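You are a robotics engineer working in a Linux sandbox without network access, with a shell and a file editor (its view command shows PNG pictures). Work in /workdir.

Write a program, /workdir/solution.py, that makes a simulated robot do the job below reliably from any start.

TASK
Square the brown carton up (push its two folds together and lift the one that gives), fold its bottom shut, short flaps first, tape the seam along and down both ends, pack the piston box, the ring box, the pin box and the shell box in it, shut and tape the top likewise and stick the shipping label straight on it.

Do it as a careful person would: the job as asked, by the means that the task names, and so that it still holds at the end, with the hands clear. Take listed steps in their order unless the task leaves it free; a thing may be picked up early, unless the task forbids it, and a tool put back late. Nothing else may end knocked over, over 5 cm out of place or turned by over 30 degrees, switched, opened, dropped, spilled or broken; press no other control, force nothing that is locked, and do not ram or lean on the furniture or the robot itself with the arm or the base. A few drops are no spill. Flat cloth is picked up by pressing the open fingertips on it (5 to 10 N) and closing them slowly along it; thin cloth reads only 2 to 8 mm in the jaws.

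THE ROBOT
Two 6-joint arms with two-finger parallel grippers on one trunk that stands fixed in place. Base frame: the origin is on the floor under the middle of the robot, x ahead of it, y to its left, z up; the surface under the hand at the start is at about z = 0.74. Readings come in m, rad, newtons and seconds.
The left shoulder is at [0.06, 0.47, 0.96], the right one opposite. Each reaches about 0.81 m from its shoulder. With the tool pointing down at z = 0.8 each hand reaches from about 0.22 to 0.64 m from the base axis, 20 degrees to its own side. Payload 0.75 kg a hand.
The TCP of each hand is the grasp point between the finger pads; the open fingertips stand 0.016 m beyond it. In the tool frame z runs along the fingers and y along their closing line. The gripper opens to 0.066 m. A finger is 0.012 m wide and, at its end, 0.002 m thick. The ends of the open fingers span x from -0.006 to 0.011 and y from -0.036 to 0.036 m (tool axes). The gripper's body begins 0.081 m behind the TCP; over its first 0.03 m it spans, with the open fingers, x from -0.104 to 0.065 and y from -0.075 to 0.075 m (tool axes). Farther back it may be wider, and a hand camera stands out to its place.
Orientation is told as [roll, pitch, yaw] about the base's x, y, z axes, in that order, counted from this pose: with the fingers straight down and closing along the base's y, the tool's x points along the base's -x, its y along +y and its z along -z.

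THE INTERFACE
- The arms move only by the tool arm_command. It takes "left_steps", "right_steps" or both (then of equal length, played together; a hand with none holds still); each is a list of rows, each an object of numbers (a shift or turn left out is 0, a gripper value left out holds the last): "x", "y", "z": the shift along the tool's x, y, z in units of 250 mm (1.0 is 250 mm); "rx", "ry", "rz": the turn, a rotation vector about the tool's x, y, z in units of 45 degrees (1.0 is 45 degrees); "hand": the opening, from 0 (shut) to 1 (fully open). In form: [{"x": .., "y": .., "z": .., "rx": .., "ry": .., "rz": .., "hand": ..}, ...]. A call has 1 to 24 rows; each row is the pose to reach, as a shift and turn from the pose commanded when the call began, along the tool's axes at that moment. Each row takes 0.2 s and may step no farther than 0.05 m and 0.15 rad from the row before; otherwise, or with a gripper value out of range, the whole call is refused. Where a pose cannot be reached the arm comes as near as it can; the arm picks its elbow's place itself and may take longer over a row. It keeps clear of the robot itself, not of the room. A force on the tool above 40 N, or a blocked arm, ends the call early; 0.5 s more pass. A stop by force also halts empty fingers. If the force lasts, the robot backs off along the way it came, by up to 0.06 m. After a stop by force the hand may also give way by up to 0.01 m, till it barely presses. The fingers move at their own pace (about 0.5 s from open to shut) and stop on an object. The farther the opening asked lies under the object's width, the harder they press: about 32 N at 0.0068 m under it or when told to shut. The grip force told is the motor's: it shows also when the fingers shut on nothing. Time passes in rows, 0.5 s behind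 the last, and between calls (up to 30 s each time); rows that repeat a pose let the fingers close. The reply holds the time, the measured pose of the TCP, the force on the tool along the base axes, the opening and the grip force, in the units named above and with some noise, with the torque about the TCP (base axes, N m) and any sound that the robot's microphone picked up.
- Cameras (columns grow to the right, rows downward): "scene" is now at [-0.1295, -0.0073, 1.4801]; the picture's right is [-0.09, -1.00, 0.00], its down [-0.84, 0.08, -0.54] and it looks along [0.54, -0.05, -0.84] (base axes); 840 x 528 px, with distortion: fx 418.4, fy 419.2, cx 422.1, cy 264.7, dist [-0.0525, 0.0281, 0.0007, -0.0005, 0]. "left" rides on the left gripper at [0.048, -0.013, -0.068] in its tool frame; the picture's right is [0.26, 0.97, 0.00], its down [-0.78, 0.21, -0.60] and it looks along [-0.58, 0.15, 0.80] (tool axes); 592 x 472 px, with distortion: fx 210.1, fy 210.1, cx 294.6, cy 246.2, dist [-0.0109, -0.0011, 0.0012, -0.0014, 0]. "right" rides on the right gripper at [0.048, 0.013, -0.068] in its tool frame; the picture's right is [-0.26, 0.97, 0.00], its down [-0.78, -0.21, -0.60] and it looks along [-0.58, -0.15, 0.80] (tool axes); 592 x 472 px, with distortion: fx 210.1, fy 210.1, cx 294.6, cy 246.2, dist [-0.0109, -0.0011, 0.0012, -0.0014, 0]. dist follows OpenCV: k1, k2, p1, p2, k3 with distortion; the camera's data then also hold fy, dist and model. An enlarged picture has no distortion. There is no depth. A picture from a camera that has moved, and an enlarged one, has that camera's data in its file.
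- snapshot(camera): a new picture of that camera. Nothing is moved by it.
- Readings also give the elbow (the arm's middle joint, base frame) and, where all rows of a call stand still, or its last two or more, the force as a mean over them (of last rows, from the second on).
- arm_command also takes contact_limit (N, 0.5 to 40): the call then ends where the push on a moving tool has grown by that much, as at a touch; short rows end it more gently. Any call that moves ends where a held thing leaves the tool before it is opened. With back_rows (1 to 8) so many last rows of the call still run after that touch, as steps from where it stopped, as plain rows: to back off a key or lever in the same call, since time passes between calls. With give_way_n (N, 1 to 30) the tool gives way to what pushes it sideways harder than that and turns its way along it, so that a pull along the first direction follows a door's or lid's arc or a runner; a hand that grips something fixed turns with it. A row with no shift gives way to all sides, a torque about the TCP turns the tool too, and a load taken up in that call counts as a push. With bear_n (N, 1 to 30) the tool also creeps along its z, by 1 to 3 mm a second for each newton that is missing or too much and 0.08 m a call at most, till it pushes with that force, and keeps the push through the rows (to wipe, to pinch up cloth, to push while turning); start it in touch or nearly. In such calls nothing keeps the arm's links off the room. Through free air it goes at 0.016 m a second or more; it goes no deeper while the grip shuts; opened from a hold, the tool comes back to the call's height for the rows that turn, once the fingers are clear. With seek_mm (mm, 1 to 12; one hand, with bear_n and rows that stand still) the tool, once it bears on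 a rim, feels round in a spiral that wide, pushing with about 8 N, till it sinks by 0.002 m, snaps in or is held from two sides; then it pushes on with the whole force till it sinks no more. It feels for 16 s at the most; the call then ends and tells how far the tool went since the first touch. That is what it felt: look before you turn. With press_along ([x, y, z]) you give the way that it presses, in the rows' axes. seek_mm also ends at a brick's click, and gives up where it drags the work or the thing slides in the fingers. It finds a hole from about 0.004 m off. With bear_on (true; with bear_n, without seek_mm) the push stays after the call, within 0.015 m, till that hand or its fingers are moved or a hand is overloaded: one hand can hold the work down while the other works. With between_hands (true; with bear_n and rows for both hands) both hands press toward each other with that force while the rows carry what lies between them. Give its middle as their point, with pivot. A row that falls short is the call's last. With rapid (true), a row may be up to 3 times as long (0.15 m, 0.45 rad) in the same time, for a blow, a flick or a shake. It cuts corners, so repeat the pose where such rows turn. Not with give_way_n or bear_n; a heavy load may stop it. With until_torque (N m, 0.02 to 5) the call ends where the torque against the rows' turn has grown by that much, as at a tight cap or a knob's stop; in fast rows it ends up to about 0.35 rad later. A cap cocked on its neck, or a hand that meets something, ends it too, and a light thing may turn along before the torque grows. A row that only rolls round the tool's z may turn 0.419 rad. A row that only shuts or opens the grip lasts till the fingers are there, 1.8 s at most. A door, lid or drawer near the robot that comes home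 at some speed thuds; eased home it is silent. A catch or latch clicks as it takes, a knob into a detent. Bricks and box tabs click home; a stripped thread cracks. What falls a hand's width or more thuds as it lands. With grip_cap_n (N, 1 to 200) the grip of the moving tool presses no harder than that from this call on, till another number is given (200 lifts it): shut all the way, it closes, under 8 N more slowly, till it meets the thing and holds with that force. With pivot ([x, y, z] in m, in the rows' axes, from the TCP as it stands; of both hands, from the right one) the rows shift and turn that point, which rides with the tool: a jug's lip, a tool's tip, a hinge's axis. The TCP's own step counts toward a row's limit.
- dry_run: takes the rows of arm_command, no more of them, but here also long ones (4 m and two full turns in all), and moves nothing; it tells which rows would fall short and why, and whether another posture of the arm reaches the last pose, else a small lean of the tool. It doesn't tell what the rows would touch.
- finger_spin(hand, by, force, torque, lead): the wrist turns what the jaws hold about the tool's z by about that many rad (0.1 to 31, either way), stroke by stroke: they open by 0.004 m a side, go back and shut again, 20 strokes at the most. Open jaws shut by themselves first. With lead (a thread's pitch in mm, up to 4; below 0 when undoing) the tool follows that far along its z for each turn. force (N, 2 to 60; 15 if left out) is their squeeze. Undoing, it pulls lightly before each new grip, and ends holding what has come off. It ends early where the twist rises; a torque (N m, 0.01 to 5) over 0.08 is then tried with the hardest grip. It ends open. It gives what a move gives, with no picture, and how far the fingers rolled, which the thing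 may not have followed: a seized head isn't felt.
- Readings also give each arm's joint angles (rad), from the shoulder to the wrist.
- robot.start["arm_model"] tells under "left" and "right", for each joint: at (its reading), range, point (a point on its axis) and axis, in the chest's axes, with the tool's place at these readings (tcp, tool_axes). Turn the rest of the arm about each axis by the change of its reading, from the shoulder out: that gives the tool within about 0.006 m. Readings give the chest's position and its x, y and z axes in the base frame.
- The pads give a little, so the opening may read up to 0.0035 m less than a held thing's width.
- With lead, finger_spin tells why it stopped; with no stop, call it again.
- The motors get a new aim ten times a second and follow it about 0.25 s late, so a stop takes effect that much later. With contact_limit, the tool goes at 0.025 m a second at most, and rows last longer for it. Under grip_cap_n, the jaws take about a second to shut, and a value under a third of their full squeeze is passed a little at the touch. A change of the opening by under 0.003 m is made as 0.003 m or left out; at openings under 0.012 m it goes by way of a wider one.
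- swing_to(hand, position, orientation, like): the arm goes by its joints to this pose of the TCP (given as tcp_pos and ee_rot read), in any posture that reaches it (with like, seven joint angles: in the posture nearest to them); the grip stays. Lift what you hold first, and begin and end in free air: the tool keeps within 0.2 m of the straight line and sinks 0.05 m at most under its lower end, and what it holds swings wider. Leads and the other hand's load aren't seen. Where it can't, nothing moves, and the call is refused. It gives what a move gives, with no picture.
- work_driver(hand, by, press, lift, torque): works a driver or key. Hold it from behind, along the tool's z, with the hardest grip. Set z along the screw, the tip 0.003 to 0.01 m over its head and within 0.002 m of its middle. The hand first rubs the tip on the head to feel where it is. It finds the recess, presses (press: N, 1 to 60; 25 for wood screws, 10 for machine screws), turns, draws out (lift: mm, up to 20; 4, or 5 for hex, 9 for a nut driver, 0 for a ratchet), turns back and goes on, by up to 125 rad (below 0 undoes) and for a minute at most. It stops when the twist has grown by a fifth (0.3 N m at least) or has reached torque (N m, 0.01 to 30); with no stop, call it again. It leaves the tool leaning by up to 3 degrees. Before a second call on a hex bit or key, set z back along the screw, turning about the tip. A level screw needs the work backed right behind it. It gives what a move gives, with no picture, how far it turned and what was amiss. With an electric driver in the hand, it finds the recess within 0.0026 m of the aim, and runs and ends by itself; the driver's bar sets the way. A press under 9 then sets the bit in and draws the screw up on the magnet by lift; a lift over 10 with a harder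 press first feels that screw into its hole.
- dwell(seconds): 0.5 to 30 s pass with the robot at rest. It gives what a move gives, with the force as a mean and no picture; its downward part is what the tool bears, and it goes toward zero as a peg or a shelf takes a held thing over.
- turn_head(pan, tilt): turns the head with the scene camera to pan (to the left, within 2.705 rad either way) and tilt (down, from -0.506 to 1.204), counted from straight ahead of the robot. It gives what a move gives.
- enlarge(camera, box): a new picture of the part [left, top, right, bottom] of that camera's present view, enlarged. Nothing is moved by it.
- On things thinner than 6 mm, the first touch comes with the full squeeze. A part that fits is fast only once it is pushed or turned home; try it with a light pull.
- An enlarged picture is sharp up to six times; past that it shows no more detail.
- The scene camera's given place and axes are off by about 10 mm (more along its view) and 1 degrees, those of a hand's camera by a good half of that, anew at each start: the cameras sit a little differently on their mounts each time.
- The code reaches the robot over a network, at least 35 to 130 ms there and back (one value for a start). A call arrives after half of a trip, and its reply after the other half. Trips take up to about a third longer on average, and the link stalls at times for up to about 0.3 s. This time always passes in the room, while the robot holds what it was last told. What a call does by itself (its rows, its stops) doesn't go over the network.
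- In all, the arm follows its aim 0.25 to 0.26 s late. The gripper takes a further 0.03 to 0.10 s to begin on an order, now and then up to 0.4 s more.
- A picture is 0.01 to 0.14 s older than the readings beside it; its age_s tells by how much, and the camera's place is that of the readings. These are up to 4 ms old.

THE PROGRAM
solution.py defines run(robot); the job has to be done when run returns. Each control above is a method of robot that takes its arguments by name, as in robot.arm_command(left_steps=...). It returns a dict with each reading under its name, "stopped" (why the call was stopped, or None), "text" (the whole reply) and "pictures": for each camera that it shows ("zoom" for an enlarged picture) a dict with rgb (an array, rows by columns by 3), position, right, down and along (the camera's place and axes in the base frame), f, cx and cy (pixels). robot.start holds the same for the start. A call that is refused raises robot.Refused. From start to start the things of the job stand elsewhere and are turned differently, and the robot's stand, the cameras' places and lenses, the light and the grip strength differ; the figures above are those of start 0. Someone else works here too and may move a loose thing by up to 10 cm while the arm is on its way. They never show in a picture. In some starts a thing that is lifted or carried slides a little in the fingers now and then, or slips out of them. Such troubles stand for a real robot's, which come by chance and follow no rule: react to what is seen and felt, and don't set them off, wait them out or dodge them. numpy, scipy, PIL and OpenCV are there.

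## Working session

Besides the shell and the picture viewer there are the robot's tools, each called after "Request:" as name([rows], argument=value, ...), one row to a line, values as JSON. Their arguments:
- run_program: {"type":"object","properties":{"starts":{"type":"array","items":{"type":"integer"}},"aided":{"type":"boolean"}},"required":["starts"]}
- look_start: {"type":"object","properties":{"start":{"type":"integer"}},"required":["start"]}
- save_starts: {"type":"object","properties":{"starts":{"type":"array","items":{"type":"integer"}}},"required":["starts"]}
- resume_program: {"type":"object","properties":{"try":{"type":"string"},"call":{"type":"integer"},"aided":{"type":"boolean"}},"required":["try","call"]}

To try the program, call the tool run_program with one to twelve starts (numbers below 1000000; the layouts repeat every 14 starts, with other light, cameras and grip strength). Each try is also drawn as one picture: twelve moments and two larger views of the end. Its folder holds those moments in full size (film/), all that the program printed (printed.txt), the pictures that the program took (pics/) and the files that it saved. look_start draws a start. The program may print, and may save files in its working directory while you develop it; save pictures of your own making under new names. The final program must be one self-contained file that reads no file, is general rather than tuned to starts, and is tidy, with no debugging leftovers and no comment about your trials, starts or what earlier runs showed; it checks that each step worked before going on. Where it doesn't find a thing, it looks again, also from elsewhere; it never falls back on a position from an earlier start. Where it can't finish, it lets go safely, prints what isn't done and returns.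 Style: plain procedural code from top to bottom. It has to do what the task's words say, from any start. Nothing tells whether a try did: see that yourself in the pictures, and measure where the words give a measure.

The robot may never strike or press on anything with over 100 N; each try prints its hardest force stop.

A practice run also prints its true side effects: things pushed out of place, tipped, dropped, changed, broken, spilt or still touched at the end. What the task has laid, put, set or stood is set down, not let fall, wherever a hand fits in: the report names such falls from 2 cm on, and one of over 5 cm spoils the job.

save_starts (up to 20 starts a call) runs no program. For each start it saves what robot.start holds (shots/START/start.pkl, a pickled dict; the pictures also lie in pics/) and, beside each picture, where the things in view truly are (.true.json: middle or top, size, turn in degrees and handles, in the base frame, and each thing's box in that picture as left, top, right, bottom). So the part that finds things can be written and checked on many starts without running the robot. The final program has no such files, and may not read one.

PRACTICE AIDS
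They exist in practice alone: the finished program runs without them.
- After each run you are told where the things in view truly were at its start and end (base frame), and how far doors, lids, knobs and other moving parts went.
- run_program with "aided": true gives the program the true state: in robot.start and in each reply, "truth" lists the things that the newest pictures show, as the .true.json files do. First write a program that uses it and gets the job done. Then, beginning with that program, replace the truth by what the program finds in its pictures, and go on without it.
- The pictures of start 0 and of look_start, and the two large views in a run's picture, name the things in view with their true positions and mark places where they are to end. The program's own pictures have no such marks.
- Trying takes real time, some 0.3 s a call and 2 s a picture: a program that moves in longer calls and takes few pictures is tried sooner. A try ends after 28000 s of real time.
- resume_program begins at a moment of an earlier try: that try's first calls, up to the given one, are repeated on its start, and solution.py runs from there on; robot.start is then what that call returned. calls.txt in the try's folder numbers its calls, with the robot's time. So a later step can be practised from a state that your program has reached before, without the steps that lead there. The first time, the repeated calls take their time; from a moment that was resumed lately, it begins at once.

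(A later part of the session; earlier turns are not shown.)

```bash
cd /workdir && cat src/c_paths.py && sed -n 1,250p src/d_steps.py
```

```text
# ---------------------------------------------------------------- the hands' paths
# C is the carton's frame on the table: x along it, toward the right hand's end. H is the height of its rim.

END = LENGTH / 2 + CARD
FOLDING = (10, 25, 40, 55, 70, 80, 90)
SPREADING = (14, -10, -35, -60, -85, -105, -125)


def tip_at(point, R):
    """The pose with the middle of the fingertips at this point."""
    return pose(point - R @ (0.004, 0, TIP), R)


def dragging_path(hand, A, B, tilt, roll):
    """Shut fingers come down on the flat carton at A, take it along to B and rise."""
    middle = blend(A, B, 0.5)
    point = apply(middle, (WIDTH / 2, 0, 0.009)) - (0, 0.1 * SIDE[hand], 0)
    T = tip_at(point, rot(vec(SIDE[hand], -0.8, 0), tilt) @ DOWN @ rot('z', roll * SIDE[hand]))
    path = [blend(A, B, t) @ inv(middle) @ T for t in np.linspace(0, 1, 7)]
    return [raised(path[0], 0.07)] + path + [raised(path[-1], 0.07)]


def opening_paths(F):
    """Both hands come down at the folds, push them together, and the right one raises its fold in an arc.

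    Each path lists: above, down, five steps of pushing, six of raising, four of bending over, four of leaving."""
    chisel = rot('y', -45) @ rot('z', 90) @ DOWN
    wedge = rot('y', 45) @ rot('z', 180) @ DOWN
    left = [(-0.014, 0.09), (-0.014, 0.0014)] + [(-0.002, 0.0014)] * 11 + [(-0.04, 0.005), (-0.1, 0.05)] + [(-0.12, 0.12)] * 6
    right = [(0.165, 0.09), (0.165, 0.0064)] + [(0.152, z) for z in (0.0064, 0.0064, 0.012, 0.022, 0.034)]
    arc = [(30, 0.138), (45, 0.14), (60, 0.14), (75, 0.14), (90, 0.14), (105, 0.14), (115, 0.13), (120, 0.13),
           (130, 0.13), (140, 0.13), (120, 0.14), (100, 0.14), (80, 0.16), (65, 0.2)]
    right += [(r * cos(a), 0.005 + r * sin(a)) for a, r in arc]
    return {'left': [F @ at_tip((x - LENGTH / 2, 0, z), chisel) for x, z in left],
            'right': [F @ at_tip((x + LENGTH / 2, 0, z), wedge) for x, z in right]}


def end_hold(hand, B, tilt, gap, roll):
    """Both fingertips at the hand's end wall. B is the middle of the walls, with y along the fingertips' line."""
    inward = vec(-SIDE[hand], 0, 0)
    R = rot('y', -SIDE[hand] * tilt) @ axes(inward, x=(0, 0, -1)) @ rot('z', roll)
    return B @ tip_at(-inward * (END + gap + 0.005 * abs(sin(tilt))), R)


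def carry_path(hand, keys, roll):
    """Come down beside the end wall, hold it through the keys (pose, tilt), let go and rise."""
    (first, tilt), (last, last_tilt) = keys[0], keys[-1]
    before, after = end_hold(hand, first, tilt, 0.028, roll), end_hold(hand, last, last_tilt, 0.028, roll)
    held = [end_hold(hand, B, angle, -0.002, roll) for B, angle in keys]
    return [raised(before, 0.07), before] + held + [after, raised(after, 0.07)]


def sliding(A, B, H):
    return [(raised(blend(A, B, t), H - 0.04), 64) for t in np.linspace(0, 1, 7)]


def standing_up(A, B):
    """From lying at A to standing at B on the flaps that point away from the robot."""
    keys = []
    for t in np.linspace(0, 1, 10):
        height = (ON_FLAPS - LONG_WALL / 2) * sin(90 * t) + (WIDTH / 2 + CARD) * cos(90 * t) + 0.015 * min(1, 4 * t)
        keys.append((raised(blend(A, B, t), height) @ pose(R=rot('x', 90 - 90 * t)) @ pose((0, 0.018, 0)), 35))
    return keys + [(raised(keys[-1][0], -0.016), 35)]


def turning_over(A, B, way):
    """From standing on the flaps at A, rolling over in the air, to standing on the bottom at B."""
    start, end = ON_FLAPS - LONG_WALL / 2, ON_BOTTOM - LONG_WALL / 2
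    keys = [(raised(A, start), 35), (raised(B, start + 0.035), 35)]
    keys += [(raised(B, start + 0.035) @ pose(R=rot('x', way * a)), 35 * cos(a)) for a in range(15, 181, 15)]
    return keys + [(raised(B, end + height) @ pose(R=rot('x', 180)), -35) for height in (0.02, -0.003)]


def straddle(hand, C, outside, z, roll):
    """The fingers across the hand's end wall, their middle so far outside of it."""
    s = SIDE[hand]
    R = rot('y', s * 10) @ axes((0, 0, -1), y=(1, 0, 0)) @ rot('z', roll)
    return C @ tip_at(vec(s * (LENGTH / 2 + outside), 0, z), R)


def short_flap_path(hand, C, H, roll):
    """The inner finger of the open hand lays the short flap over, then both fingers straddle flap and wall."""
    inner = [(0.035, 0.12), (0.035, 0.06), (0.01, 0.06), (-0.02, 0.055), (-0.043, 0.035), (-0.05, 0.012), (-0.047, -0.025),
             (-0.034, -0.042)]
    return [straddle(hand, C, u + OPEN / 2, H - 0.003 + z, roll) for u, z in inner]


def flap_point(side, H, angle, radius, outside):
    """A point beside the long flap on the side of +y (1) or -y (-1) that has turned inward by the angle."""
    return vec(0, side * (WIDTH / 2 - radius * sin(angle) + outside * cos(angle)),
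               H + radius * cos(angle) + outside * sin(angle))


def from_side(side, slope, skew=0):
    """The tool pointing across the carton from that side, so many degrees downward and turned toward its +x."""
    return rot('z', side * skew) @ axes((0, -side * cos(slope), -sin(slope)), x=(0, -side * sin(slope), cos(slope)))


def long_flap_path(hand, C, H, start, skew, roll):
    """Shut fingers come down outside the hand's long flap, get behind it and follow it round until it is flat."""
    side, path = -SIDE[hand], []
    steps = [(start, 0.09), (start, 0.06), (0.6 * start, 0.06), (0.2 * start, 0.06)] + [(a, 0.06 - a / 5000) for a in FOLDING]
    for angle, radius in steps:
        R = from_side(1, 35, skew) if hand == 'left' else from_side(-1, 55, skew * np.clip((70 - angle) / 110, 0, 1))
        along = 0.01 if hand == 'right' and radius > 0.06 and angle < -45 else -0.02
        path.append(C @ tip_at(flap_point(side, H, angle, radius, 0.008) + (along, 0, 0), R @ rot('z', roll)))
    return [shifted(path[0], C[:3, :3] @ (0, side * 0.01, 0.05))] + path


def presser(C, y, z, skew):
    """The left fingers, shut and lying low, with their tips at this place on top of the carton."""
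    return C @ tip_at(vec(-0.02, y, z + 0.005), from_side(1, 27, skew))


def spreading_path(hand, C, H, side, roll):
    """A fingertip draws the long flap on that side outward and bends it down."""
    path = []
    for angle in SPREADING:
        R = rot('x', 8 * (side < 0)) @ rot('y', SIDE[hand] * 33) @ axes((0, 0, -1), y=(0, 1, 0)) @ rot('z', roll)
        path.append(C @ tip_at(flap_point(side, H, angle, 0.06, -0.002), R))
    return [raised(path[0], 0.06)] + path


def gun_hold(droop):
    """The tool in the gun's frame: on the handle's front, the gun's nose hanging down by the angle."""
    return pose((0.038, 0, 0.002), rot('y', -droop) @ rot('z', 180) @ DOWN)


def rolling_gun(C, x, z, pitch, normal):
    """The gun's pose with its roller touching this place in the seam's plane, pointing along the pitch."""
    R = axes((0, -1, 0), x=(cos(pitch), 0, sin(pitch)))
    return C @ pose(vec(x + 0.012 * cos(normal), 0, z + 0.012 * sin(normal)) - R @ ROLLER, R)


def tape_course(H):
    """The roller's way over the carton in four legs: x, z, the gun's pitch, the face's normal and the push."""
    top = H + 0.002
    up = [(END + 0.022, H - 0.058, 220, 0, 0)] + [(END, H - z, 220, 0, 5.5) for z in (0.058, 0.04, 0.02, 0, -0.012, -0.024)]
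    up += [(0.097, top, 240, 90, 2), (0.097, top, 265, 90, 9), (0.08, top, 270, 90, 11), (0.06, top, 270, 90, 11)]
    along = [(x, top, 275, 90, 12) for x in (0.03, -0.02, -0.06, -0.09)] + [(-0.1, top, 290, 90, 8), (-0.1, top, 305, 90, 2)]
    down = [(-END - 0.012, top, 320, 135, 0), (-END - 0.006, H - 0.008, 325, 180, 0), (-END - 0.003, H - 0.026, 325, 180, 0)]
    depths = (0.03, 0.04, 0.062 if H == ON_FLAPS else 0.054, 0.035, 0.014)
    down += [(-END, H - z, 325, 180, push) for z, push in zip(depths, (6, 6.5, 7.5, 7.5, 7))]
    off = [(-END - 0.006, H - 0.012, 322, 180, 0), (-END - 0.012, H, 310, 180, 0), (-END - 0.012, H + 0.075, 290, 180, 0)]
    return up, along, down, off


# ---------------------------------------------------------------- planning the bench

ROLLS = (0, 180)
SKEWS = (0, 20, 35, 48, 56)


def gap_between(solid, others):
    return min([1.0] + [min(distance_to(corners(solid), other), distance_to(corners(other), solid)) for other in others])


def flat_solid(F):
    return F @ pose((WIDTH / 2, 0, 0)), vec((LENGTH + WIDTH) / 2, LONG_WALL / 2 + FLAP, 0.012)


def standing_solid(C, H):
    return raised(C, H / 2), vec(END, WIDTH / 2 + CARD, H / 2)


def best_path(hand, paths, width=OPEN, solids=None):
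    solids = obstacles() if solids is None else solids
    return choose(paths, lambda path: margin(hand, path, width, solids))


def holding_paths(keys):
    return {hand: best_path(hand, [carry_path(hand, keys, roll) for roll in ROLLS]) for hand in HANDS}


def seam_margin(C, H, start, skew, solids):
    path = long_flap_path('left', C, H, start, skew, 0) + [presser(C, y, H, skew) for y in (-0.016, 0.05)]
    return margin('left', path, 0, solids)


def near_flap_paths(C, H, start):
    return [long_flap_path('right', C, H, start, skew, roll) for skew in SKEWS for roll in ROLLS]


def strength_margin(guns, hold):
    """How easily the right shoulder bears the tape gun at these poses."""
    postures = [solve('right', G @ hold, 1) for G in guns]
    if any(q is None for q in postures):
        return -1.0
    load = (GUN_MASS, apply(inv(hold), GUN_CENTRE))
    return (SHOULDER_STRENGTH + min(weight_torques('right', q, load)[:, 1].sum() for q in postures)) / 0.9


def rolling_margins(C, H):
    course = [rolling_gun(C, *step[:4]) for leg in tape_course(H) for step in leg]
    yield strength_margin([course[0], course[-9], course[-6]], gun_hold(54))
    for droop in (56, 44):
        yield margin('right', [G @ gun_hold(droop) for G in course], 0.02, S['things']['feeder'])


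def before_folding(C, H):
    """Where to slide the carton, which yields a little to the folding of its long flaps, to have it at C."""
    return C @ (pose((0.002, 0.003, 0), rot('z', -2.5)) if H == ON_FLAPS else pose((0.009, -0.003, 0), rot('z', 5)))


def taping_margins(C):
    """How comfortably each thing can be done that shuts and tapes a carton at C, from below 0 to 1."""
    solids = obstacles(*BOXES)
    yield (min(on_mat(p) for p in corners(standing_solid(C, 0))) + 0.05) / 0.03
    yield gap_between((C @ pose((0.21, 0, 0.1)), vec(0.11, 0.026, 0.1)), S['things']['feeder']) / 0.025
    yield gap_between(standing_solid(C, ON_FLAPS), solids) / 0.06
    for H, start in ((ON_FLAPS, -15), (ON_BOTTOM, -80)):
        yield from rolling_margins(shifted(C, (0, 0.008, 0)), H)
        yield max(seam_margin(shifted(C, (0, -0.008, 0)), H, start, skew, solids) for skew in SKEWS[:-1])
        yield max(margin('right', path, 0, solids) for path in near_flap_paths(shifted(C, (-0.012, 0, 0)), H, start - 8))
        held = sliding(*[before_folding(C, H)] * 2, H)[:1]
        for hand in HANDS:
            yield max(margin(hand, carry_path(hand, held, roll), OPEN, solids) for roll in ROLLS)


def taping_margin(C):
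    least = 1.0
    for value in taping_margins(C):
        least = min(least, value)
        if least <= 0:
            break
    return least


def see_gun():
    G = search('tape gun', find_gun)
    S['things']['gun'] = gun_solids(G)
    return G


def see_label():
    L = search('shipping label', find_label)
    S['things']['feeder'] = feeder_solids(L)
    return L


def survey():
    S['gun home'] = see_gun()
    see_label()
    for name in BOXES:
        see_box(name)


def taping_place():
    places = [spot(x, y, yaw) for x in np.arange(0.32, 0.42, 0.015) for y in np.arange(-0.21, 0, 0.015)
              for yaw in range(-31, -59, -3)]
    places.sort(key=lambda C: abs(C[0, 3] - 0.36) + abs(C[1, 3] + 0.15) + abs(heading(C[:3, 0]) + 46) / 300)
    return choose(places, taping_margin)


def plan_bench(F):
    """Choose where the carton is opened, where it is turned and packed, and where it is taped."""
    front = 0.5 - on_mat((0.5, -0.1))
    S['taping'] = taping_place()
    S['packing'] = spot(max(0.38, front + 0.1), 0.02, -90)
    places = [spot(x, y, -90) for x in max(0.38, front + 0.115) + vec(0, 0.025) for y in (0.02, -0.02, 0.06, 0.1, 0.14)]
    places.sort(key=lambda A: abs(A[1, 3] - 0.02) + 0.3 * np.linalg.norm(A[:2, 3] - F[:2, 3]))
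    S['opening'] = choose(places, lambda A: min(
        gap_between(flat_solid(A), obstacles(*BOXES)) / 0.04,
        clearance(opening_paths(A)['right'], OPEN, obstacles(*BOXES)) / 0.012, 1.0))


def work_zones(F):
    """Where no box may stand while the carton is handled."""
    sweep = [flat_solid(blend(F, S['opening'], t)) for t in np.linspace(0, 1, 5)]
    return [(T, half + 0.025) for T, half in sweep] + [
        (S['opening'] @ pose((0.05, 0, 0)), vec(0.33, 0.06, 0.1)), (S['packing'], vec(0.14, 0.17, 0.1)),
        (S['packing'], vec(0.33, 0.05, 0.1)), (S['taping'] @ pose((0.09, 0, 0)), vec(0.26, 0.14, 0.1))]


# ---------------------------------------------------------------- steps that are common

def settle(hand, T):
    """Come to a pose in spite of the joints' friction, unless held back. Returns the shift that the aim needed."""
    for _ in range(3):
        miss, lag = (goal[:3, 3] - measured(hand)[:3, 3] for goal in (T, S['aim'][hand]))
        if np.linalg.norm(miss) > 0.002 and np.linalg.norm(lag) < 0.01:
            move({hand: shifted(S['aim'][hand], np.clip(miss, -0.01, 0.01))}, 0.05)
    return S['aim'][hand][:3, 3] - T[:3, 3]


def advance(goals, speed, grips=None, **options):
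    stopped = move(goals, speed, grips, **options)
    if stopped:
        raise Trouble('the arms were stopped: %s' % stopped)


def pushing(hand, T, force):
    return pressing(hand, T, force, apply(T, (0, 0, TIP)))


def opening_of(hand):
    return S['now'][hand + '_opening']


def moved(A, B, distance=0.004, degrees=3):
    return np.linalg.norm(A[:2, 3] - B[:2, 3]) > distance or abs(wrap(heading(A[:3, 0]) - heading(B[:3, 0]), 180)) > degrees


def way_out(hand):
    """Back along the fingers and up, as far as the arm can follow."""
    T = measured(hand)
    height = 0.42 if S['held'] == (hand, put_gun_back) else 0.27
    back, rise = shifted(T, -0.025 * T[:3, 2]), np.clip(TABLE + height - T[2, 3], 0.04, 0.2)
    for path in ([back, raised(back, rise)], [back, raised(back, rise / 2)], [raised(T, rise / 2)], [back]):
        q, room = best_posture(hand, [T] + path)
        if room > -0.02 and q[4] * S['q'][hand][4] > 0:
            return path
    return [T]


def withdraw():
    """Lift the hands clear of whatever they are at, put back what they hold and park them."""
    ways = {hand: way_out(hand) for hand in HANDS if not parked(hand)}
    if ways:
        move(ways, 0.08)
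    if S['held']:
        S['held'][1](*S['held'][2:])
    S['load'] = dict.fromkeys(HANDS, NO_LOAD)
    park()


def persist(step, *args):
    """Do a step, and do it again from a fresh look if it did not work."""
    for attempt in range(4):
        try:
            if attempt:
                withdraw()
            return step(*args)
        except MISHAPS as trouble:
            print('%s: %s' % (step.__name__.replace('_', ' '), trouble))
    raise Trouble('%s failed four times' % step.__name__.replace('_', ' '))


def lose(hand, name):
    S['load'][hand], S['held'] = NO_LOAD, None
    S['dropped'].add(name)
    raise Trouble('the %s slipped out' % name)


# ---------------------------------------------------------------- boxes

def box_hold(half, tilt, turn):
    """A tool pose in a box's frame, near its top and tilted about the closing line."""
    tips = max(half[2] - max(0.014, 0.7 * half[2]), 0.004 + 0.009 * abs(sin(tilt)) - half[2])
    return pose((0, 0, tips + TIP * cos(tilt)), rot('z', turn) @ rot('y', tilt) @ DOWN) @ pose((-0.004, 0, 0))


def box_holds(half, tilts):
    """Holds of a box from its four sides, each with the width between the jaws."""
    return [(box_hold(half, tilt, turn), 2 * half[int(turn % 180 == 0)]) for tilt in tilts for turn in (0, 90, 180, 270)]


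def aloft(hand, T):
    """A pose over T and higher than the carton, leaning toward the shoulder if it is far from that."""
    way = (T[:3, 3] - shoulder(hand)) * (1, 1, 0)
    lean = np.interp(np.linalg.norm(way), (0.4, 0.6), (0, 25)) * max(0, -T[2, 2]) ** 4
    return pose((*T[:2, 3], TABLE + 0.25), rot(np.cross(way, (0, 0, 1)), lean) @ T[:3, :3])


def backed(T, distance):
    """The pose drawn back along the fingers and a little upward."""
    return shifted(T, distance * unit(vec(0, 0, 0.3) - T[:3, 2]))


def from_above(hand, T):
    return [aloft(hand, backed(T, 0.1)), backed(T, 0.1), T]


def see_box(name):
    """Find a box from where nothing hides it, else from what shows of it."""
    try:
        S['things'][name] = [search(name, find_box, name, 0.6)]
    except Trouble:
        S['things'][name] = [search(name, find_box, name, 0.0)]


def sighted(hand, name, B, half):
    """The pose of the box that was at B, as the hand's camera sees it now."""
    view = look(hand)
    seen = box_from_above(view, name, B, half)
    if seen is None:
        seen, size = fit_box(view, name, B[:3, 3], 0.03) or (None, None)
        if seen is None or abs(size[2] - half[2]) > 0.001:
            raise Trouble('the %s is no longer where it was' % name)
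    turn = wrap(heading(seen[:3, 0]) - heading(B[:3, 0]), 90 if abs(half[0] - half[1]) < 0.001 else 180)
    if abs(turn) > 20 or np.linalg.norm(seen[:3, 3] - B[:3, 3]) > 0.03:
        raise Trouble('the %s was moved' % name)
    return pose(seen[:3, 3], rot('z', turn) @ B[:3, :3])
```

```bash
cd /workdir && sed -n 251,504p src/d_steps.py
```

```text
def pick_box(hand, name, hold, width):
    """Look at the box from just above until it is seen twice at one place, grip it and lift it."""
    B, half = S['things'][name][0]
    goto({hand: from_above(hand, B @ hold)}, {hand: OPEN})
    for k, distance in enumerate((0.1, 0.045, 0.045, 0.045, 0.045)):
        advance({hand: backed(B @ hold, distance)}, 0.15)
        before, B = B, sighted(hand, name, B, half)
        if k > 1 and not moved(B, before):
            break
    path, above = from_above(hand, B @ hold), backed(B @ hold, 0.045)
    advance({hand: above}, 0.06)
    advance({hand: shifted(path[-1], settle(hand, above))}, 0.025, contact_limit=22)
    settle(hand, path[-1])
    squeeze({hand: 0})
    if abs(opening_of(hand) + 0.0015 - width) > 0.004:
        squeeze({hand: OPEN})
        raise Trouble('the grip missed the %s' % name)
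    S['load'][hand] = (0.1, np.zeros(3))
    S['held'] = (hand, put_box, hand, name, path, width)
    advance({hand: path[-2::-1]}, 0.12)


def put_box(hand, name, path, width):
    """Carry the held box to the path's first pose, lower it along the rest until it rests, let go and rise."""
    def check_held():
        if opening_of(hand) < width - 0.006:
            lose(hand, name)

    check_held()
    goto({hand: path})
    check_held()
    above = raised(path[-1], 0.02)
    advance({hand: path[1:-1] + [raised(path[-1], 0.06)]}, 0.08)
    check_held()
    if all(move({hand: above}, 0.025, contact_limit=15) for _ in range(2)):
        print('the %s rests on something' % name)
    else:
        move({hand: shifted(path[-1], settle(hand, above))}, 0.025, contact_limit=15)
    S['load'][hand], S['held'] = NO_LOAD, None
    squeeze({hand: width + 0.007})
    advance({hand: [raised(S['aim'][hand], 0.03)] + path[-2:0:-1]}, 0.08)


def left_reach(point):
    return np.linalg.norm(point[:2] - shoulder('left')[:2])


def free_spots(name, zones, taken):
    """Places for a box, the best first: out of the work zones and near the left hand, else merely vacant."""
    others = obstacles(name)
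    spots = []
    for x, y in itertools.product(np.arange(0.27, 0.66, 0.02), np.arange(-0.1, 0.6, 0.02)):
        point = vec(x, y, TABLE)
        if on_mat(point) > 0.045 and min(distance_to([point], solid) for solid in others + taken) > 0.06:
            aside = min([1.0] + [distance_to([point], zone) for zone in zones]) > 0.045 and left_reach(point) < 0.67
            spots.append((np.hypot(x - 0.38, y - 0.38) + (0 if aside else 1), x, y))
    return [place[1:] for place in sorted(spots)]


def shifting_plan(name, zones, taken):
    """A hand, a hold, its width and a pose that bring the box to the best spot that can be reached."""
    B, half = S['things'][name][0]
    solids, spots, best = obstacles(name), free_spots(name, zones, taken), None
    for hand in HANDS:
        for hold, width in box_holds(half, (0, 15, -15, 30, -30, 45, -45, 57, -57)):
            if margin(hand, from_above(hand, B @ hold), OPEN, solids) > 0.4:
                for rank, (x, y) in enumerate(spots[:None if best is None else best[0]]):
                    lean = heading(vec(x, y, 0) - shoulder(hand)) - heading(hold[:3, 2] + 0.01 * hold[:3, 0])
                    targets = [spot(x, y, lean + turn, half[2]) for turn in (0, 45, -45)]
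                    targets = [T for T in targets if solve(hand, raised(T @ hold, 0.1), 1) is not None
                               and margin(hand, from_above(hand, T @ hold), OPEN, solids) > 0.6]
                    if targets:
                        best = (rank, hand, hold, width, targets[0])
                        break
    if best is None:
        raise Trouble('no hand can fetch the %s' % name)
    return best[1:]


def shift_box(name, zones, taken):
    see_box(name)
    hand, hold, width, target = shifting_plan(name, zones, taken)
    pick_box(hand, name, hold, width)
    path = from_above(hand, target @ hold)
    put_box(hand, name, path, width)
    advance({hand: path[0]}, 0.15)
    park(hand)
    see_box(name)


def in_the_way(name, zones):
    solid = S['things'][name][0]
    return gap_between(solid, zones) < 0 or left_reach(solid[0][:3, 3]) > 0.68


def clear_bench():
    """Move the boxes out of the work zones, to where the left hand can take them later."""
    survey()
    F = see_flat()
    plan_bench(F)
    zones = work_zones(F)
    for _ in range(10):
        names = [name for name in BOXES if in_the_way(name, zones)]
        if not names:
            return
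        nearest = min(names, key=lambda name: left_reach(S['things'][name][0][0][:3, 3]))
        persist(shift_box, nearest, zones, [flat_solid(F)])
    raise Trouble('there is no room for the boxes')


# ---------------------------------------------------------------- erecting the carton

UPRIGHT, SPREAD, SHUT = (0, 0, 0, 0), (-60, 0, -60, 0), (90, 90, 90, 90)
FLAP_STATES = (UPRIGHT, SPREAD, SHUT, (0, 95, 0, 95), (-60, 95, -60, 95), (45, 95, 45, 95))


def see_flat():
    return spot(*search('flat carton', find_flat))


def check_unmoved(now, before):
    """Hands in the picture can mislead the fit, so each alarm in a row takes a larger shift than the last."""
    S['alarms'] += 1
    if now is not None and moved(now, before, 0.008 * S['alarms'], 4 * S['alarms']):
        raise Trouble('the carton was moved')
    S['alarms'] = 0


def check_place(finder, where):
    """With the hands about to touch the carton, make sure that it is still where it was seen."""
    now = finder(look())
    check_unmoved(None if now is None else spot(*now[:3]), where)


def place_flat():
    """Draw the flat carton to where it is opened."""
    for _ in range(5):
        F = see_flat()
        if not moved(F, S['opening'], 0.02, 6) and F[1, 0] < 0:
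            return
        goal = blend(F, S['opening'], min(1.0, 1.0 / np.linalg.norm(turn_between(F, S['opening']))))
        paths = {hand: best_path(hand, [dragging_path(hand, F, goal, tilt, roll) for tilt in (0, 12, 25) for roll in (90, 0, 180)], 0)
                 for hand in HANDS}
        goto(paths, dict.fromkeys(HANDS, 0))
        check_place(find_flat, F)
        advance({hand: raised(paths[hand][1], 0.01) for hand in HANDS}, 0.1)
        advance({hand: [pushing(hand, T, vec(0, 0, -6)) for T in paths[hand][1:-1]] for hand in HANDS}, 0.06)
        advance({hand: paths[hand][-1] for hand in HANDS}, 0.1)
        park()
    raise Trouble('the flat carton does not follow the fingers')


def square_up():
    """Push the folds together, raise the one that gives and bend the tube past square so that it stays open."""
    place_flat()
    F = see_flat()
    paths = opening_paths(F)
    goto(paths, {'left': 0, 'right': OPEN})
    check_place(find_flat, F)
    advance({hand: raised(paths[hand][1], 0.02) for hand in HANDS}, 0.1)
    advance({hand: raised(paths[hand][1], -0.004) for hand in HANDS}, 0.04)
    for hand in HANDS:
        level = measured(hand)[2, 3] - paths[hand][1][2, 3]
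        paths[hand] = [raised(T, level) for T in paths[hand]]
        for k, push in enumerate((0, 0, 8, 18, 20, 22, 22, 12, 8, 6, 4, 3, 2) if hand == 'left' else (0, 0, 8, 18, 20, 22, 22)):
            paths[hand][k] = pushing(hand, paths[hand][k], -SIDE[hand] * push * F[:3, 0] - (0, 0, 2))
    advance({hand: paths[hand][2:7] for hand in HANDS}, 0.03)
    advance({hand: paths[hand][7:17] for hand in HANDS}, 0.06)
    advance({hand: paths[hand][17:] for hand in HANDS}, 0.12)
    park()
    if search('opened carton', find_lying)[3] < 68:
        raise Trouble('the carton did not stay open')


def carry(paths, force):
    """Hold the carton between the hands with this force along their paths."""
    held = {hand: [] for hand in HANDS}
    for left, right in zip(paths['left'][2:-2], paths['right'][2:-2]):
        for hand, T in zip(HANDS, (left, right)):
            held[hand].append(pushing(hand, T, -SIDE[hand] * force * unit(right[:3, 3] - left[:3, 3])))
    advance({hand: paths[hand][1] for hand in HANDS}, 0.1)
    advance({hand: held[hand][0] for hand in HANDS}, 0.04)
    advance({hand: held[hand][1:-1] for hand in HANDS}, 0.07, turn=0.4)
    advance({hand: [held[hand][-1], paths[hand][-2]] for hand in HANDS}, 0.04)
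    advance({hand: paths[hand][-1] for hand in HANDS}, 0.1)
    park()


def stand_up():
    """Tip the lying tube up on its top flaps, so that its bottom faces upward."""
    S.update(rim=ON_FLAPS, flaps=UPRIGHT, carton=S['packing'])
    if find_lying(look()) is not None or not stands(ON_FLAPS, UPRIGHT):
        x, y, yaw, shear = search('opened carton', find_lying)
        A = spot(x, y, yaw) @ pose((WIDTH / 2 * cos(shear), 0, 0))
        paths = holding_paths(standing_up(A, S['packing']))
        goto(paths, dict.fromkeys(HANDS, 0.06))
        check_place(find_lying, spot(x, y, yaw))
        carry(paths, 5)
        if find_lying(look()) is not None:
            raise Trouble('the carton still lies')
        see_standing()


def stands(H, flaps):
    return find_standing(look(), H, S['carton'], [flaps]) is not None


def see_standing():
    """The frame of the standing carton, turned by half a turn if need be so that x points to the right."""
    C, angles, S['shear'] = search('standing carton', find_standing, S['rim'], S['carton'], [S['flaps'], *FLAP_STATES])
    if C[:2, 0] @ (0.4, -1) < 0:
        C, angles = C @ pose(R=rot('z', 180)), np.roll(angles, 2)
    S['carton'], S['long flaps'] = C, angles[[0, 2]]
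    return C


def check_standing():
    """With the hands about to touch the carton, make sure that it still stands where it was seen."""
    now = find_standing(look(), S['rim'], S['carton'], [S['flaps'], *FLAP_STATES])
    check_unmoved(now and now[0], S['carton'])


def slide(goal):
    """Slide the standing carton to a place between both hands."""
    for _ in range(3):
        C = see_standing()
        if not moved(C, goal, 0.015, 4) and abs(S['shear'] - 90) < 5:
            return C
        paths = holding_paths(sliding(C, goal, S['rim']))
        goto(paths, dict.fromkeys(HANDS, 0.06))
        check_standing()
        carry(paths, 5 if S['rim'] == ON_FLAPS else 11)
        S['carton'] = goal
    raise Trouble('the carton does not come to its place')


def fold_short_flaps():
    """Lay both short flaps over and pinch each against its wall, so that it stays down."""
    C = see_standing()
    if moved(C, S['packing'], 0.04, 12) or abs(S['shear'] - 90) > 8:
        C = slide(S['packing'])
    paths = {hand: best_path(hand, [short_flap_path(hand, C, S['rim'], roll) for roll in ROLLS]) for hand in HANDS}
    goto(paths, dict.fromkeys(HANDS, OPEN))
    check_standing()
    advance({hand: paths[hand][1:] for hand in HANDS}, 0.06)
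    squeeze(dict.fromkeys(HANDS, 0.014))
    call('dwell', seconds=2)
    pinched = all(opening_of(hand) < 0.02 for hand in HANDS)
    squeeze(dict.fromkeys(HANDS, OPEN))
    advance({hand: [paths[hand][-2], raised(paths[hand][-2], 0.12)] for hand in HANDS}, 0.06)
    park()
    S['flaps'] = (S['flaps'][0], 95, S['flaps'][2], 95)
    if not pinched:
        raise Trouble('a short flap was not pinched')
```

```bash
cd /workdir && cat src/e_tape.py src/f_pack.py
```

```text
# ---------------------------------------------------------------- shutting and taping

GUN_MASS, GUN_CENTRE, GUN_NOSE, DROOP = 0.48, vec(0.11, 0.01, 0), pose((0.245, -0.0335, -GUN_HEIGHT)), 45


def hold_seam(C, H, before, y, force):
    """Lift the left fingers, take them across the carton from one place to another, and keep them pressing there."""
    T = presser(C, y, H, S['skew'])
    advance({'left': [presser(C, before, H + 0.014, S['skew']), raised(T, 0.014), raised(T, 0.004),
                      pushing('left', T, vec(0, 0, -force))]}, 0.05)
    if measured('left')[2, 3] - T[2, 3] > 0.009:
        raise Trouble('the long flaps do not lie flat')


def fold_long_flaps(C, H):
    """Fold the long flaps down in turn, the other hand backing the carton, and leave the left fingers on the seam."""
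    start = min(*S['long flaps'], 0) - 15
    S['skew'] = choose(SKEWS, lambda skew: seam_margin(C, H, start, skew, obstacles()))
    paths = {'left': long_flap_path('left', C, H, start, S['skew'], 0),
             'right': best_path('right', near_flap_paths(C, H, start), 0)}
    goto({'left': paths['left'] + [presser(C, y, H, S['skew']) for y in (-0.016, 0.05)], 'right': paths['right']},
         dict.fromkeys(HANDS, 0))
    check_standing()
    advance({hand: paths[hand][1:5] for hand in HANDS}, 0.07)
    advance({'left': pushing('left', raised(paths['left'][4], -0.03), -3 * C[:3, 1])}, 0.05)
    for hand in HANDS[::-1]:
        arc = [pushing(hand, T, (4 + a / 12) * C[:3, :3] @ (0, SIDE[hand] * cos(a), -sin(a)))
               for a, T in zip(FOLDING, paths[hand][5:])]
        advance({hand: paths[hand][4:5] + arc}, 0.05)
        if abs(measured(hand)[2, 3] - paths[hand][-1][2, 3]) > 0.01:
            raise Trouble('a long flap does not come to lie flat')
    S['flaps'] = SHUT
    hold_seam(C, H, 0.033, -0.016, 12)
    advance({'right': [raised(paths['right'][-1], 0.01), shifted(paths['right'][-1], C[:3, :3] @ (0, -0.04, 0.08))]}, 0.1)
    park('right')
    see_standing()
    if min(S['long flaps']) < 75:
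        raise Trouble('a long flap sprang open')


def lifting_arc(G, hold):
    """The hand's way from the lying gun until that stands on its nose and lies in the jaws as the hold has it."""
    droop = np.degrees(np.arctan2(hold[0, 2], -hold[2, 2]))
    return [G @ GUN_NOSE @ pose(R=rot('y', a)) @ inv(GUN_NOSE) @ pose(hold[:3, 3], rot('y', droop - a) @ hold[:3, :3])
            for a in np.linspace(0, droop, 6)]


def lifting_path(G, hold):
    arc = lifting_arc(G, hold)
    return [raised(arc[0], 0.12)] + arc + [raised(arc[-1], 0.12)]


def within_wrist(G, hold, room):
    """The lying gun's pose, turned about the grip by as little as leaves the wrist this much room to lift it."""
    turned = [G @ pose(hold[:3, 3], rot('z', angle)) @ pose(-hold[:3, 3]) for angle in sorted(range(-12, 13), key=abs)]
    return choose(turned, lambda G: min(best_posture('right', lifting_path(G, hold))[1] / room,
                                        min(gap_between(solid, S['things']['feeder']) for solid in gun_solids(G)) / 0.01))


def gun_in_hand():
    return measured('right') @ inv(S['gun hold'])


def bear_gun(hold):
    S['gun hold'] = hold
    S['load']['right'] = (GUN_MASS, apply(inv(hold), GUN_CENTRE))


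def check_gun():
    if not 0.012 < opening_of('right') < 0.027:
        lose('right', 'tape gun')


def carry_gun(path, solids):
    """Swing the held gun to the start of the hand's path, by the way that keeps it farthest from the solids."""
    now, q = S['q']['right'], best_posture('right', path)[0]
    if q is None:
        raise Trouble('the right arm cannot reach')
    points = apply(inv(S['gun hold']), np.vstack([corners(solid) for solid in gun_solids(np.eye(4))]))

    def room(postures):
        line = np.vstack([np.linspace(a, b, 12) for a, b in zip([now] + postures, postures)])
        swept = np.vstack([apply(forward('right', between), points) for between in line])
        return min([swept[:, 2].min() - TABLE] + [distance_to(swept, solid) for solid in solids]) / 0.04

    ways = [[q]] + [[np.r_[parking(a)[:5], b[5]], q] for a in (now, q) for b in (q, now)]
    ways += [[parking(now), parking(q), q]]
    stopped = swing({'right': choose(ways, room)}, 0.16)
    check_gun()
    if stopped:
        raise Trouble('the tape gun met something on its way')


def take_gun(G):
    """Grip the handle lightly, raise it until the gun stands on its nose, then grip hard and lift."""
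    hold = gun_hold(DROOP)
    goto({'right': lifting_path(within_wrist(G, hold, 0.02), hold)}, {'right': OPEN})
    G = fit_gun(look('right'), G, LYING_SPREAD, 0.01)
    if G is None:
        raise Trouble('the tape gun is no longer where it was')
    if 'tape gun' not in S['dropped']:
        S['gun home'] = G
    above, *arc, lifted = lifting_path(within_wrist(G, hold, 0.02), hold)
    goto({'right': [above, *arc, lifted]})
    advance({'right': [raised(arc[0], 0.05), arc[0]]}, 0.07)
    squeeze({'right': 0}, grip_cap_n=10)
    if not 0.012 < opening_of('right') < 0.027:
        squeeze({'right': OPEN}, grip_cap_n=200)
        raise Trouble('the grip missed the tape gun')
    S['load']['right'] = (0.3, np.zeros(3))
    move({'right': arc[1:]}, 0.07)
    squeeze({'right': 0}, grip_cap_n=200)
    bear_gun(hold)
    S['held'] = ('right', put_gun_back)
    move({'right': lifted}, 0.1)
    check_gun()


def measure_gun():
    """See how the gun lies in the jaws. Returns whether that could be told."""
    view, hold = look_closely(look(), apply(gun_in_hand(), (0.09, 0, 0)), 0.19), S['gun hold']
    for turn in (0, -10, 10, -20, 20):
        guess = measured('right') @ inv(pose(hold[:3, 3], rot('y', turn) @ hold[:3, :3]))
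        G = fit_gun(view, guess, (0.008, 0.003, 0.008, 0.04, 0.2, 0.04), 0.025)
        if G is not None:
            bear_gun(inv(G) @ measured('right'))
            return True
    return False


def rolling(C, x, z, pitch, normal, force):
    """The aim at which the roller presses on the carton, given that the gun yields a little in the jaws."""
    hold, G = S['gun hold'], rolling_gun(C, x, z, pitch, normal)
    push = -force * C[:3, :3] @ (cos(normal), 0, sin(normal))
    grasp, roller, centre = apply(G, [hold[:3, 3], ROLLER, GUN_CENTRE])
    torque = G[:3, 2] @ (np.cross(roller - grasp, -push) + np.cross(centre - grasp, (0, 0, -9.81 * GUN_MASS)))
    yielded = rot('z', -9 * np.sign(torque) * max(0, abs(torque) - 0.45))
    return pressing('right', G @ pose(hold[:3, 3], yielded @ hold[:3, :3]), push, roller)


def roll(C, leg, speed=0.04):
    """Lead the roller along one leg of its course. Returns what was heard."""
    S['heard'] = ''
    stopped = move({'right': [rolling(C, *step) for step in leg]}, speed, turn=0.3)
    check_gun()
    if stopped:
        raise Trouble('the tape gun was stopped: %s' % stopped)
    return S['heard']


def hovering(C, H):
    return rolling_gun(C, 0.19, H + 0.03, 250, 0) @ S['gun hold']


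def lay_tape(C, H):
    """Roll the tape up the far end, along the seam and down the near end, and cut it."""
    up, along, down, off = tape_course(H)
    solids = obstacles('gun') + [standing_solid(C, H)]
    course = [hovering(C, H)] + [rolling_gun(C, *step[:4]) @ S['gun hold'] for step in up + along + down + off]
    carry_gun(course, solids)
    if not measure_gun():
        raise Trouble('the tape gun does not lie right in the hand')
    roll(C, [(END + 0.032, *up[0][1:])], 0.08)
    roll(C, up)
    hold_seam(C, H, -0.016, 0.05, 20)
    roll(C, along)
    if 'rip' not in roll(C, down):
        roll(C, [(*step[:4], 9.5) for step in down[3:]])
    roll(C, off)
    roll(C, [(0, H + 0.1, 275, 90, 0), (0.17, H + 0.1, 260, 90, 0)], 0.1)
    advance({'left': presser(C, 0.07, H + 0.06, S['skew'])}, 0.1)
    park('left')


def put_gun_back():
    """Stand the gun on its nose where it lay, lower the handle and let go."""
    G = within_wrist(S['gun home'], S['gun hold'], 0.09)
    path = lifting_path(G, S['gun hold'])[::-1]
    carry_gun(path, obstacles('gun') + [standing_solid(S['carton'], ON_FLAPS)])
    measure_gun()
    arc = lifting_arc(G, S['gun hold'])[::-1]
    move({'right': [raised(arc[0], 0.03), arc[0]]}, 0.07)
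    S['load']['right'] = (0.3, np.zeros(3))
    squeeze({'right': 0}, grip_cap_n=10)
    move({'right': arc[1:]}, 0.06)
    S['load']['right'], S['held'] = NO_LOAD, None
    squeeze({'right': 0.05}, grip_cap_n=200)
    advance({'right': raised(arc[-1], 0.12)}, 0.1)
    park('right')


def tidy_gun():
    """Make sure that the gun lies where it belongs."""
    for _ in range(3):
        G, home = see_gun(), S['gun home']
        if np.linalg.norm(apply(G, GUN_CENTRE) - apply(home, GUN_CENTRE)) < 0.033 and G[:3, 0] @ home[:3, 0] > cos(22):
            S['dropped'].discard('tape gun')
            return
        S['dropped'].add('tape gun')
        take_gun(G)
        put_gun_back()
    raise Trouble('the tape gun does not come to lie at its place')


def taped_share(view, C, spots, half):
    """The share of these spots of the carton at which the picture shows tape rather than bare card."""
    patches = [drawn(view, [block(C @ pose(point), -half, half)]) for point in spots]
    return np.mean([(patch & view['orange']).sum() > (patch & view['brown'] & ~view['orange']).sum() for patch in patches])


def seam_share(C, H):
    seam = [(x, 0, H + CARD) for x in np.linspace(-0.09, 0.09, 10)]
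    return taped_share(look_closely(look(), apply(C, seam[4]), 0.13), C, seam, vec(0.008, 0.014, 0))


def well_taped():
    """Look at the seam from above and at each end with the hand on its side."""
    C, H = see_standing(), S['rim']
    if seam_share(C, H) < 1:
        return False
    paths = {hand: best_path(hand, [[raised(T, 0.08), T] for T in (
        end_hold(hand, raised(C, H), tilt, 0.065, roll) for tilt in (55, 70) for roll in ROLLS)]) for hand in HANDS}
    goto(paths, dict.fromkeys(HANDS, OPEN))
    advance({hand: paths[hand][1] for hand in HANDS}, 0.12)
    ends = [taped_share(look(hand), C, [(SIDE[hand] * END, 0, H - z) for z in (0.012, 0.025, 0.038)], vec(0, 0.014, 0.005))
            for hand in HANDS]
    advance({hand: paths[hand][0] for hand in HANDS}, 0.12)
    park()
    return min(ends) == 1


def shut_and_tape():
    """Fold the short flaps, then the long ones, and tape the seam."""
    if S['flaps'] != SHUT:
        fold_short_flaps()
    elif well_taped():
        return
    G = see_gun()
    see_label()
    if taping_margin(S['taping']) < 0.3:
        S['taping'] = taping_place()
    fold_long_flaps(slide(before_folding(S['taping'], S['rim'])), S['rim'])
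    if min(rolling_margins(S['carton'], S['rim'])) < 0:
        raise Trouble('the carton has shifted out of reach of the tape gun')
    take_gun(G)
    check_standing()
    lay_tape(S['carton'], S['rim'])
    put_gun_back()
    if not well_taped():
        raise Trouble('the tape does not run all along the seam and down both ends')


# ---------------------------------------------------------------- turning over and packing

# Each box's place on the carton's floor, the side that the hand's back is turned to, its tilt and its lean.
SLOTS = {'piston box': (0.0, -0.041, -1, -3, 0), 'ring box': (0.038, 0.037, 1, -7, -10),
         'pin box': (-0.03, 0.007, 1, 0, 5), 'shell box': (-0.025, 0.048, 1, -11, 2)}


def bottom_is_up():
    return seam_share(see_standing(), ON_FLAPS) > 0.5


def turn_over():
    """Roll the carton over between the hands, so that it stands on its taped bottom."""
    if bottom_is_up():
        S.update(rim=ON_FLAPS, flaps=SHUT)
        C = slide(S['packing'])
        options = [{hand: carry_path(hand, turning_over(C, S['packing'], way), roll) for hand, roll in zip(HANDS, rolls)}
                   for way in (1, -1) for rolls in itertools.product(ROLLS, ROLLS)]
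        paths = choose(options, lambda paths: min(margin(hand, paths[hand], OPEN, obstacles()) for hand in HANDS))
        goto(paths, dict.fromkeys(HANDS, 0.06))
        check_standing()
        S.update(rim=ON_BOTTOM, flaps=UPRIGHT)
        carry(paths, 5)
        if bottom_is_up():
            raise Trouble('the carton did not turn over')


def spread_long_flaps():
    """Bend the long flaps outward to make room for the hand."""
    C = see_standing()
    if moved(C, S['packing'], 0.025, 8):
        C = slide(S['packing'])
    options = [{hand: spreading_path(hand, C, ON_BOTTOM, side * SIDE[hand], roll) for hand, roll in zip(HANDS, rolls)}
               for side in (1, -1) for rolls in itertools.product(ROLLS, ROLLS)]
    paths = choose(options, lambda paths: min(margin(hand, paths[hand], 0, obstacles()) for hand in HANDS))
    goto(paths, dict.fromkeys(HANDS, 0))
    check_standing()
    advance({hand: paths[hand][1] for hand in HANDS}, 0.06)
    advance({hand: paths[hand][2:] for hand in HANDS}, 0.06)
    call('dwell', seconds=3)
    advance({hand: [paths[hand][-3], paths[hand][0]] for hand in HANDS}, 0.08)
    park()
    S['flaps'] = SPREAD
    see_standing()
    if max(S['long flaps']) > -40:
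        raise Trouble('a long flap did not stay open')


def slot_path(name, C, half):
    """The left hand's way down to the box's place, with the fingers along the carton."""
    x, y, side, tilt, lean = SLOTS[name]
    height = 2 * CARD + 0.003 + half[2] + max(half[:2]) * abs(sin(lean))
    T = C @ pose((x, y, height), rot('y', lean) @ rot('z', 90 * side)) @ box_hold(half, tilt, 0)
    inner = shifted(T, C[:3, :3] @ (-0.3 * x, -0.2 * y, 0))
    return [aloft('left', inner), raised(inner, 0.12), raised(inner, 0.085), T]


def packing_hold(name, solids):
    """A hold across the box's longest side that suits its place in the carton, or None."""
    B, half = S['things'][name][0]
    holds = [(hold, width) for hold, width in box_holds(half, [SLOTS[name][3]]) if width > 2 * max(half[:2]) - 0.001]
    scores = [margin('left', from_above('left', B @ hold), OPEN, solids) for hold, _ in holds]
    return holds[np.argmax(scores)] if max(scores) > 0.3 else None


def shows_inside(view, name, C):
    """Whether the picture shows the box's colour within the carton."""
    floor, mouth = (drawn(view, [block(raised(C, z), (-0.095, -0.068, 0), (0.095, 0.068, 0.001))]) for z in (0.03, ON_BOTTOM))
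    return (view[BOXES[name][0]] & floor & mouth).sum() > 30


def lies_inside(name, C):
    """Look into the carton from above with the left hand."""
    path = slot_path('pin box', C, vec(*BOXES['pin box'][1]) / 2)[:2]
    goto({'left': path}, {'left': OPEN})
    advance({'left': path[1]}, 0.1)
    inside = shows_inside(look('left'), name, C)
    advance({'left': path[0]}, 0.15)
    park()
    return inside


def pack_box(name):
    C = see_standing()
    if name in S['dropped'] and lies_inside(name, C):
        del S['things'][name]
        return
    if moved(C, S['packing'], 0.03, 10):
        C = slide(S['packing'])
    carton = (raised(C, ON_FLAPS / 2), vec(END, WIDTH / 2 + FLAP, ON_FLAPS / 2))
    see_box(name)
    if packing_hold(name, obstacles(name) + [carton]) is None:
        shift_box(name, [(carton[0], carton[1] + 0.05)], [carton])
    hold = packing_hold(name, obstacles(name) + [carton])
    if hold is None:
        raise Trouble('the left hand cannot take the %s' % name)
    path = slot_path(name, C, S['things'][name][0][1])
    pick_box('left', name, *hold)
    check_standing()
    put_box('left', name, path, hold[1])
    if not shows_inside(look('left'), name, C):
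        lose('left', name)
    advance({'left': path[0]}, 0.15)
    park()
    del S['things'][name]
```

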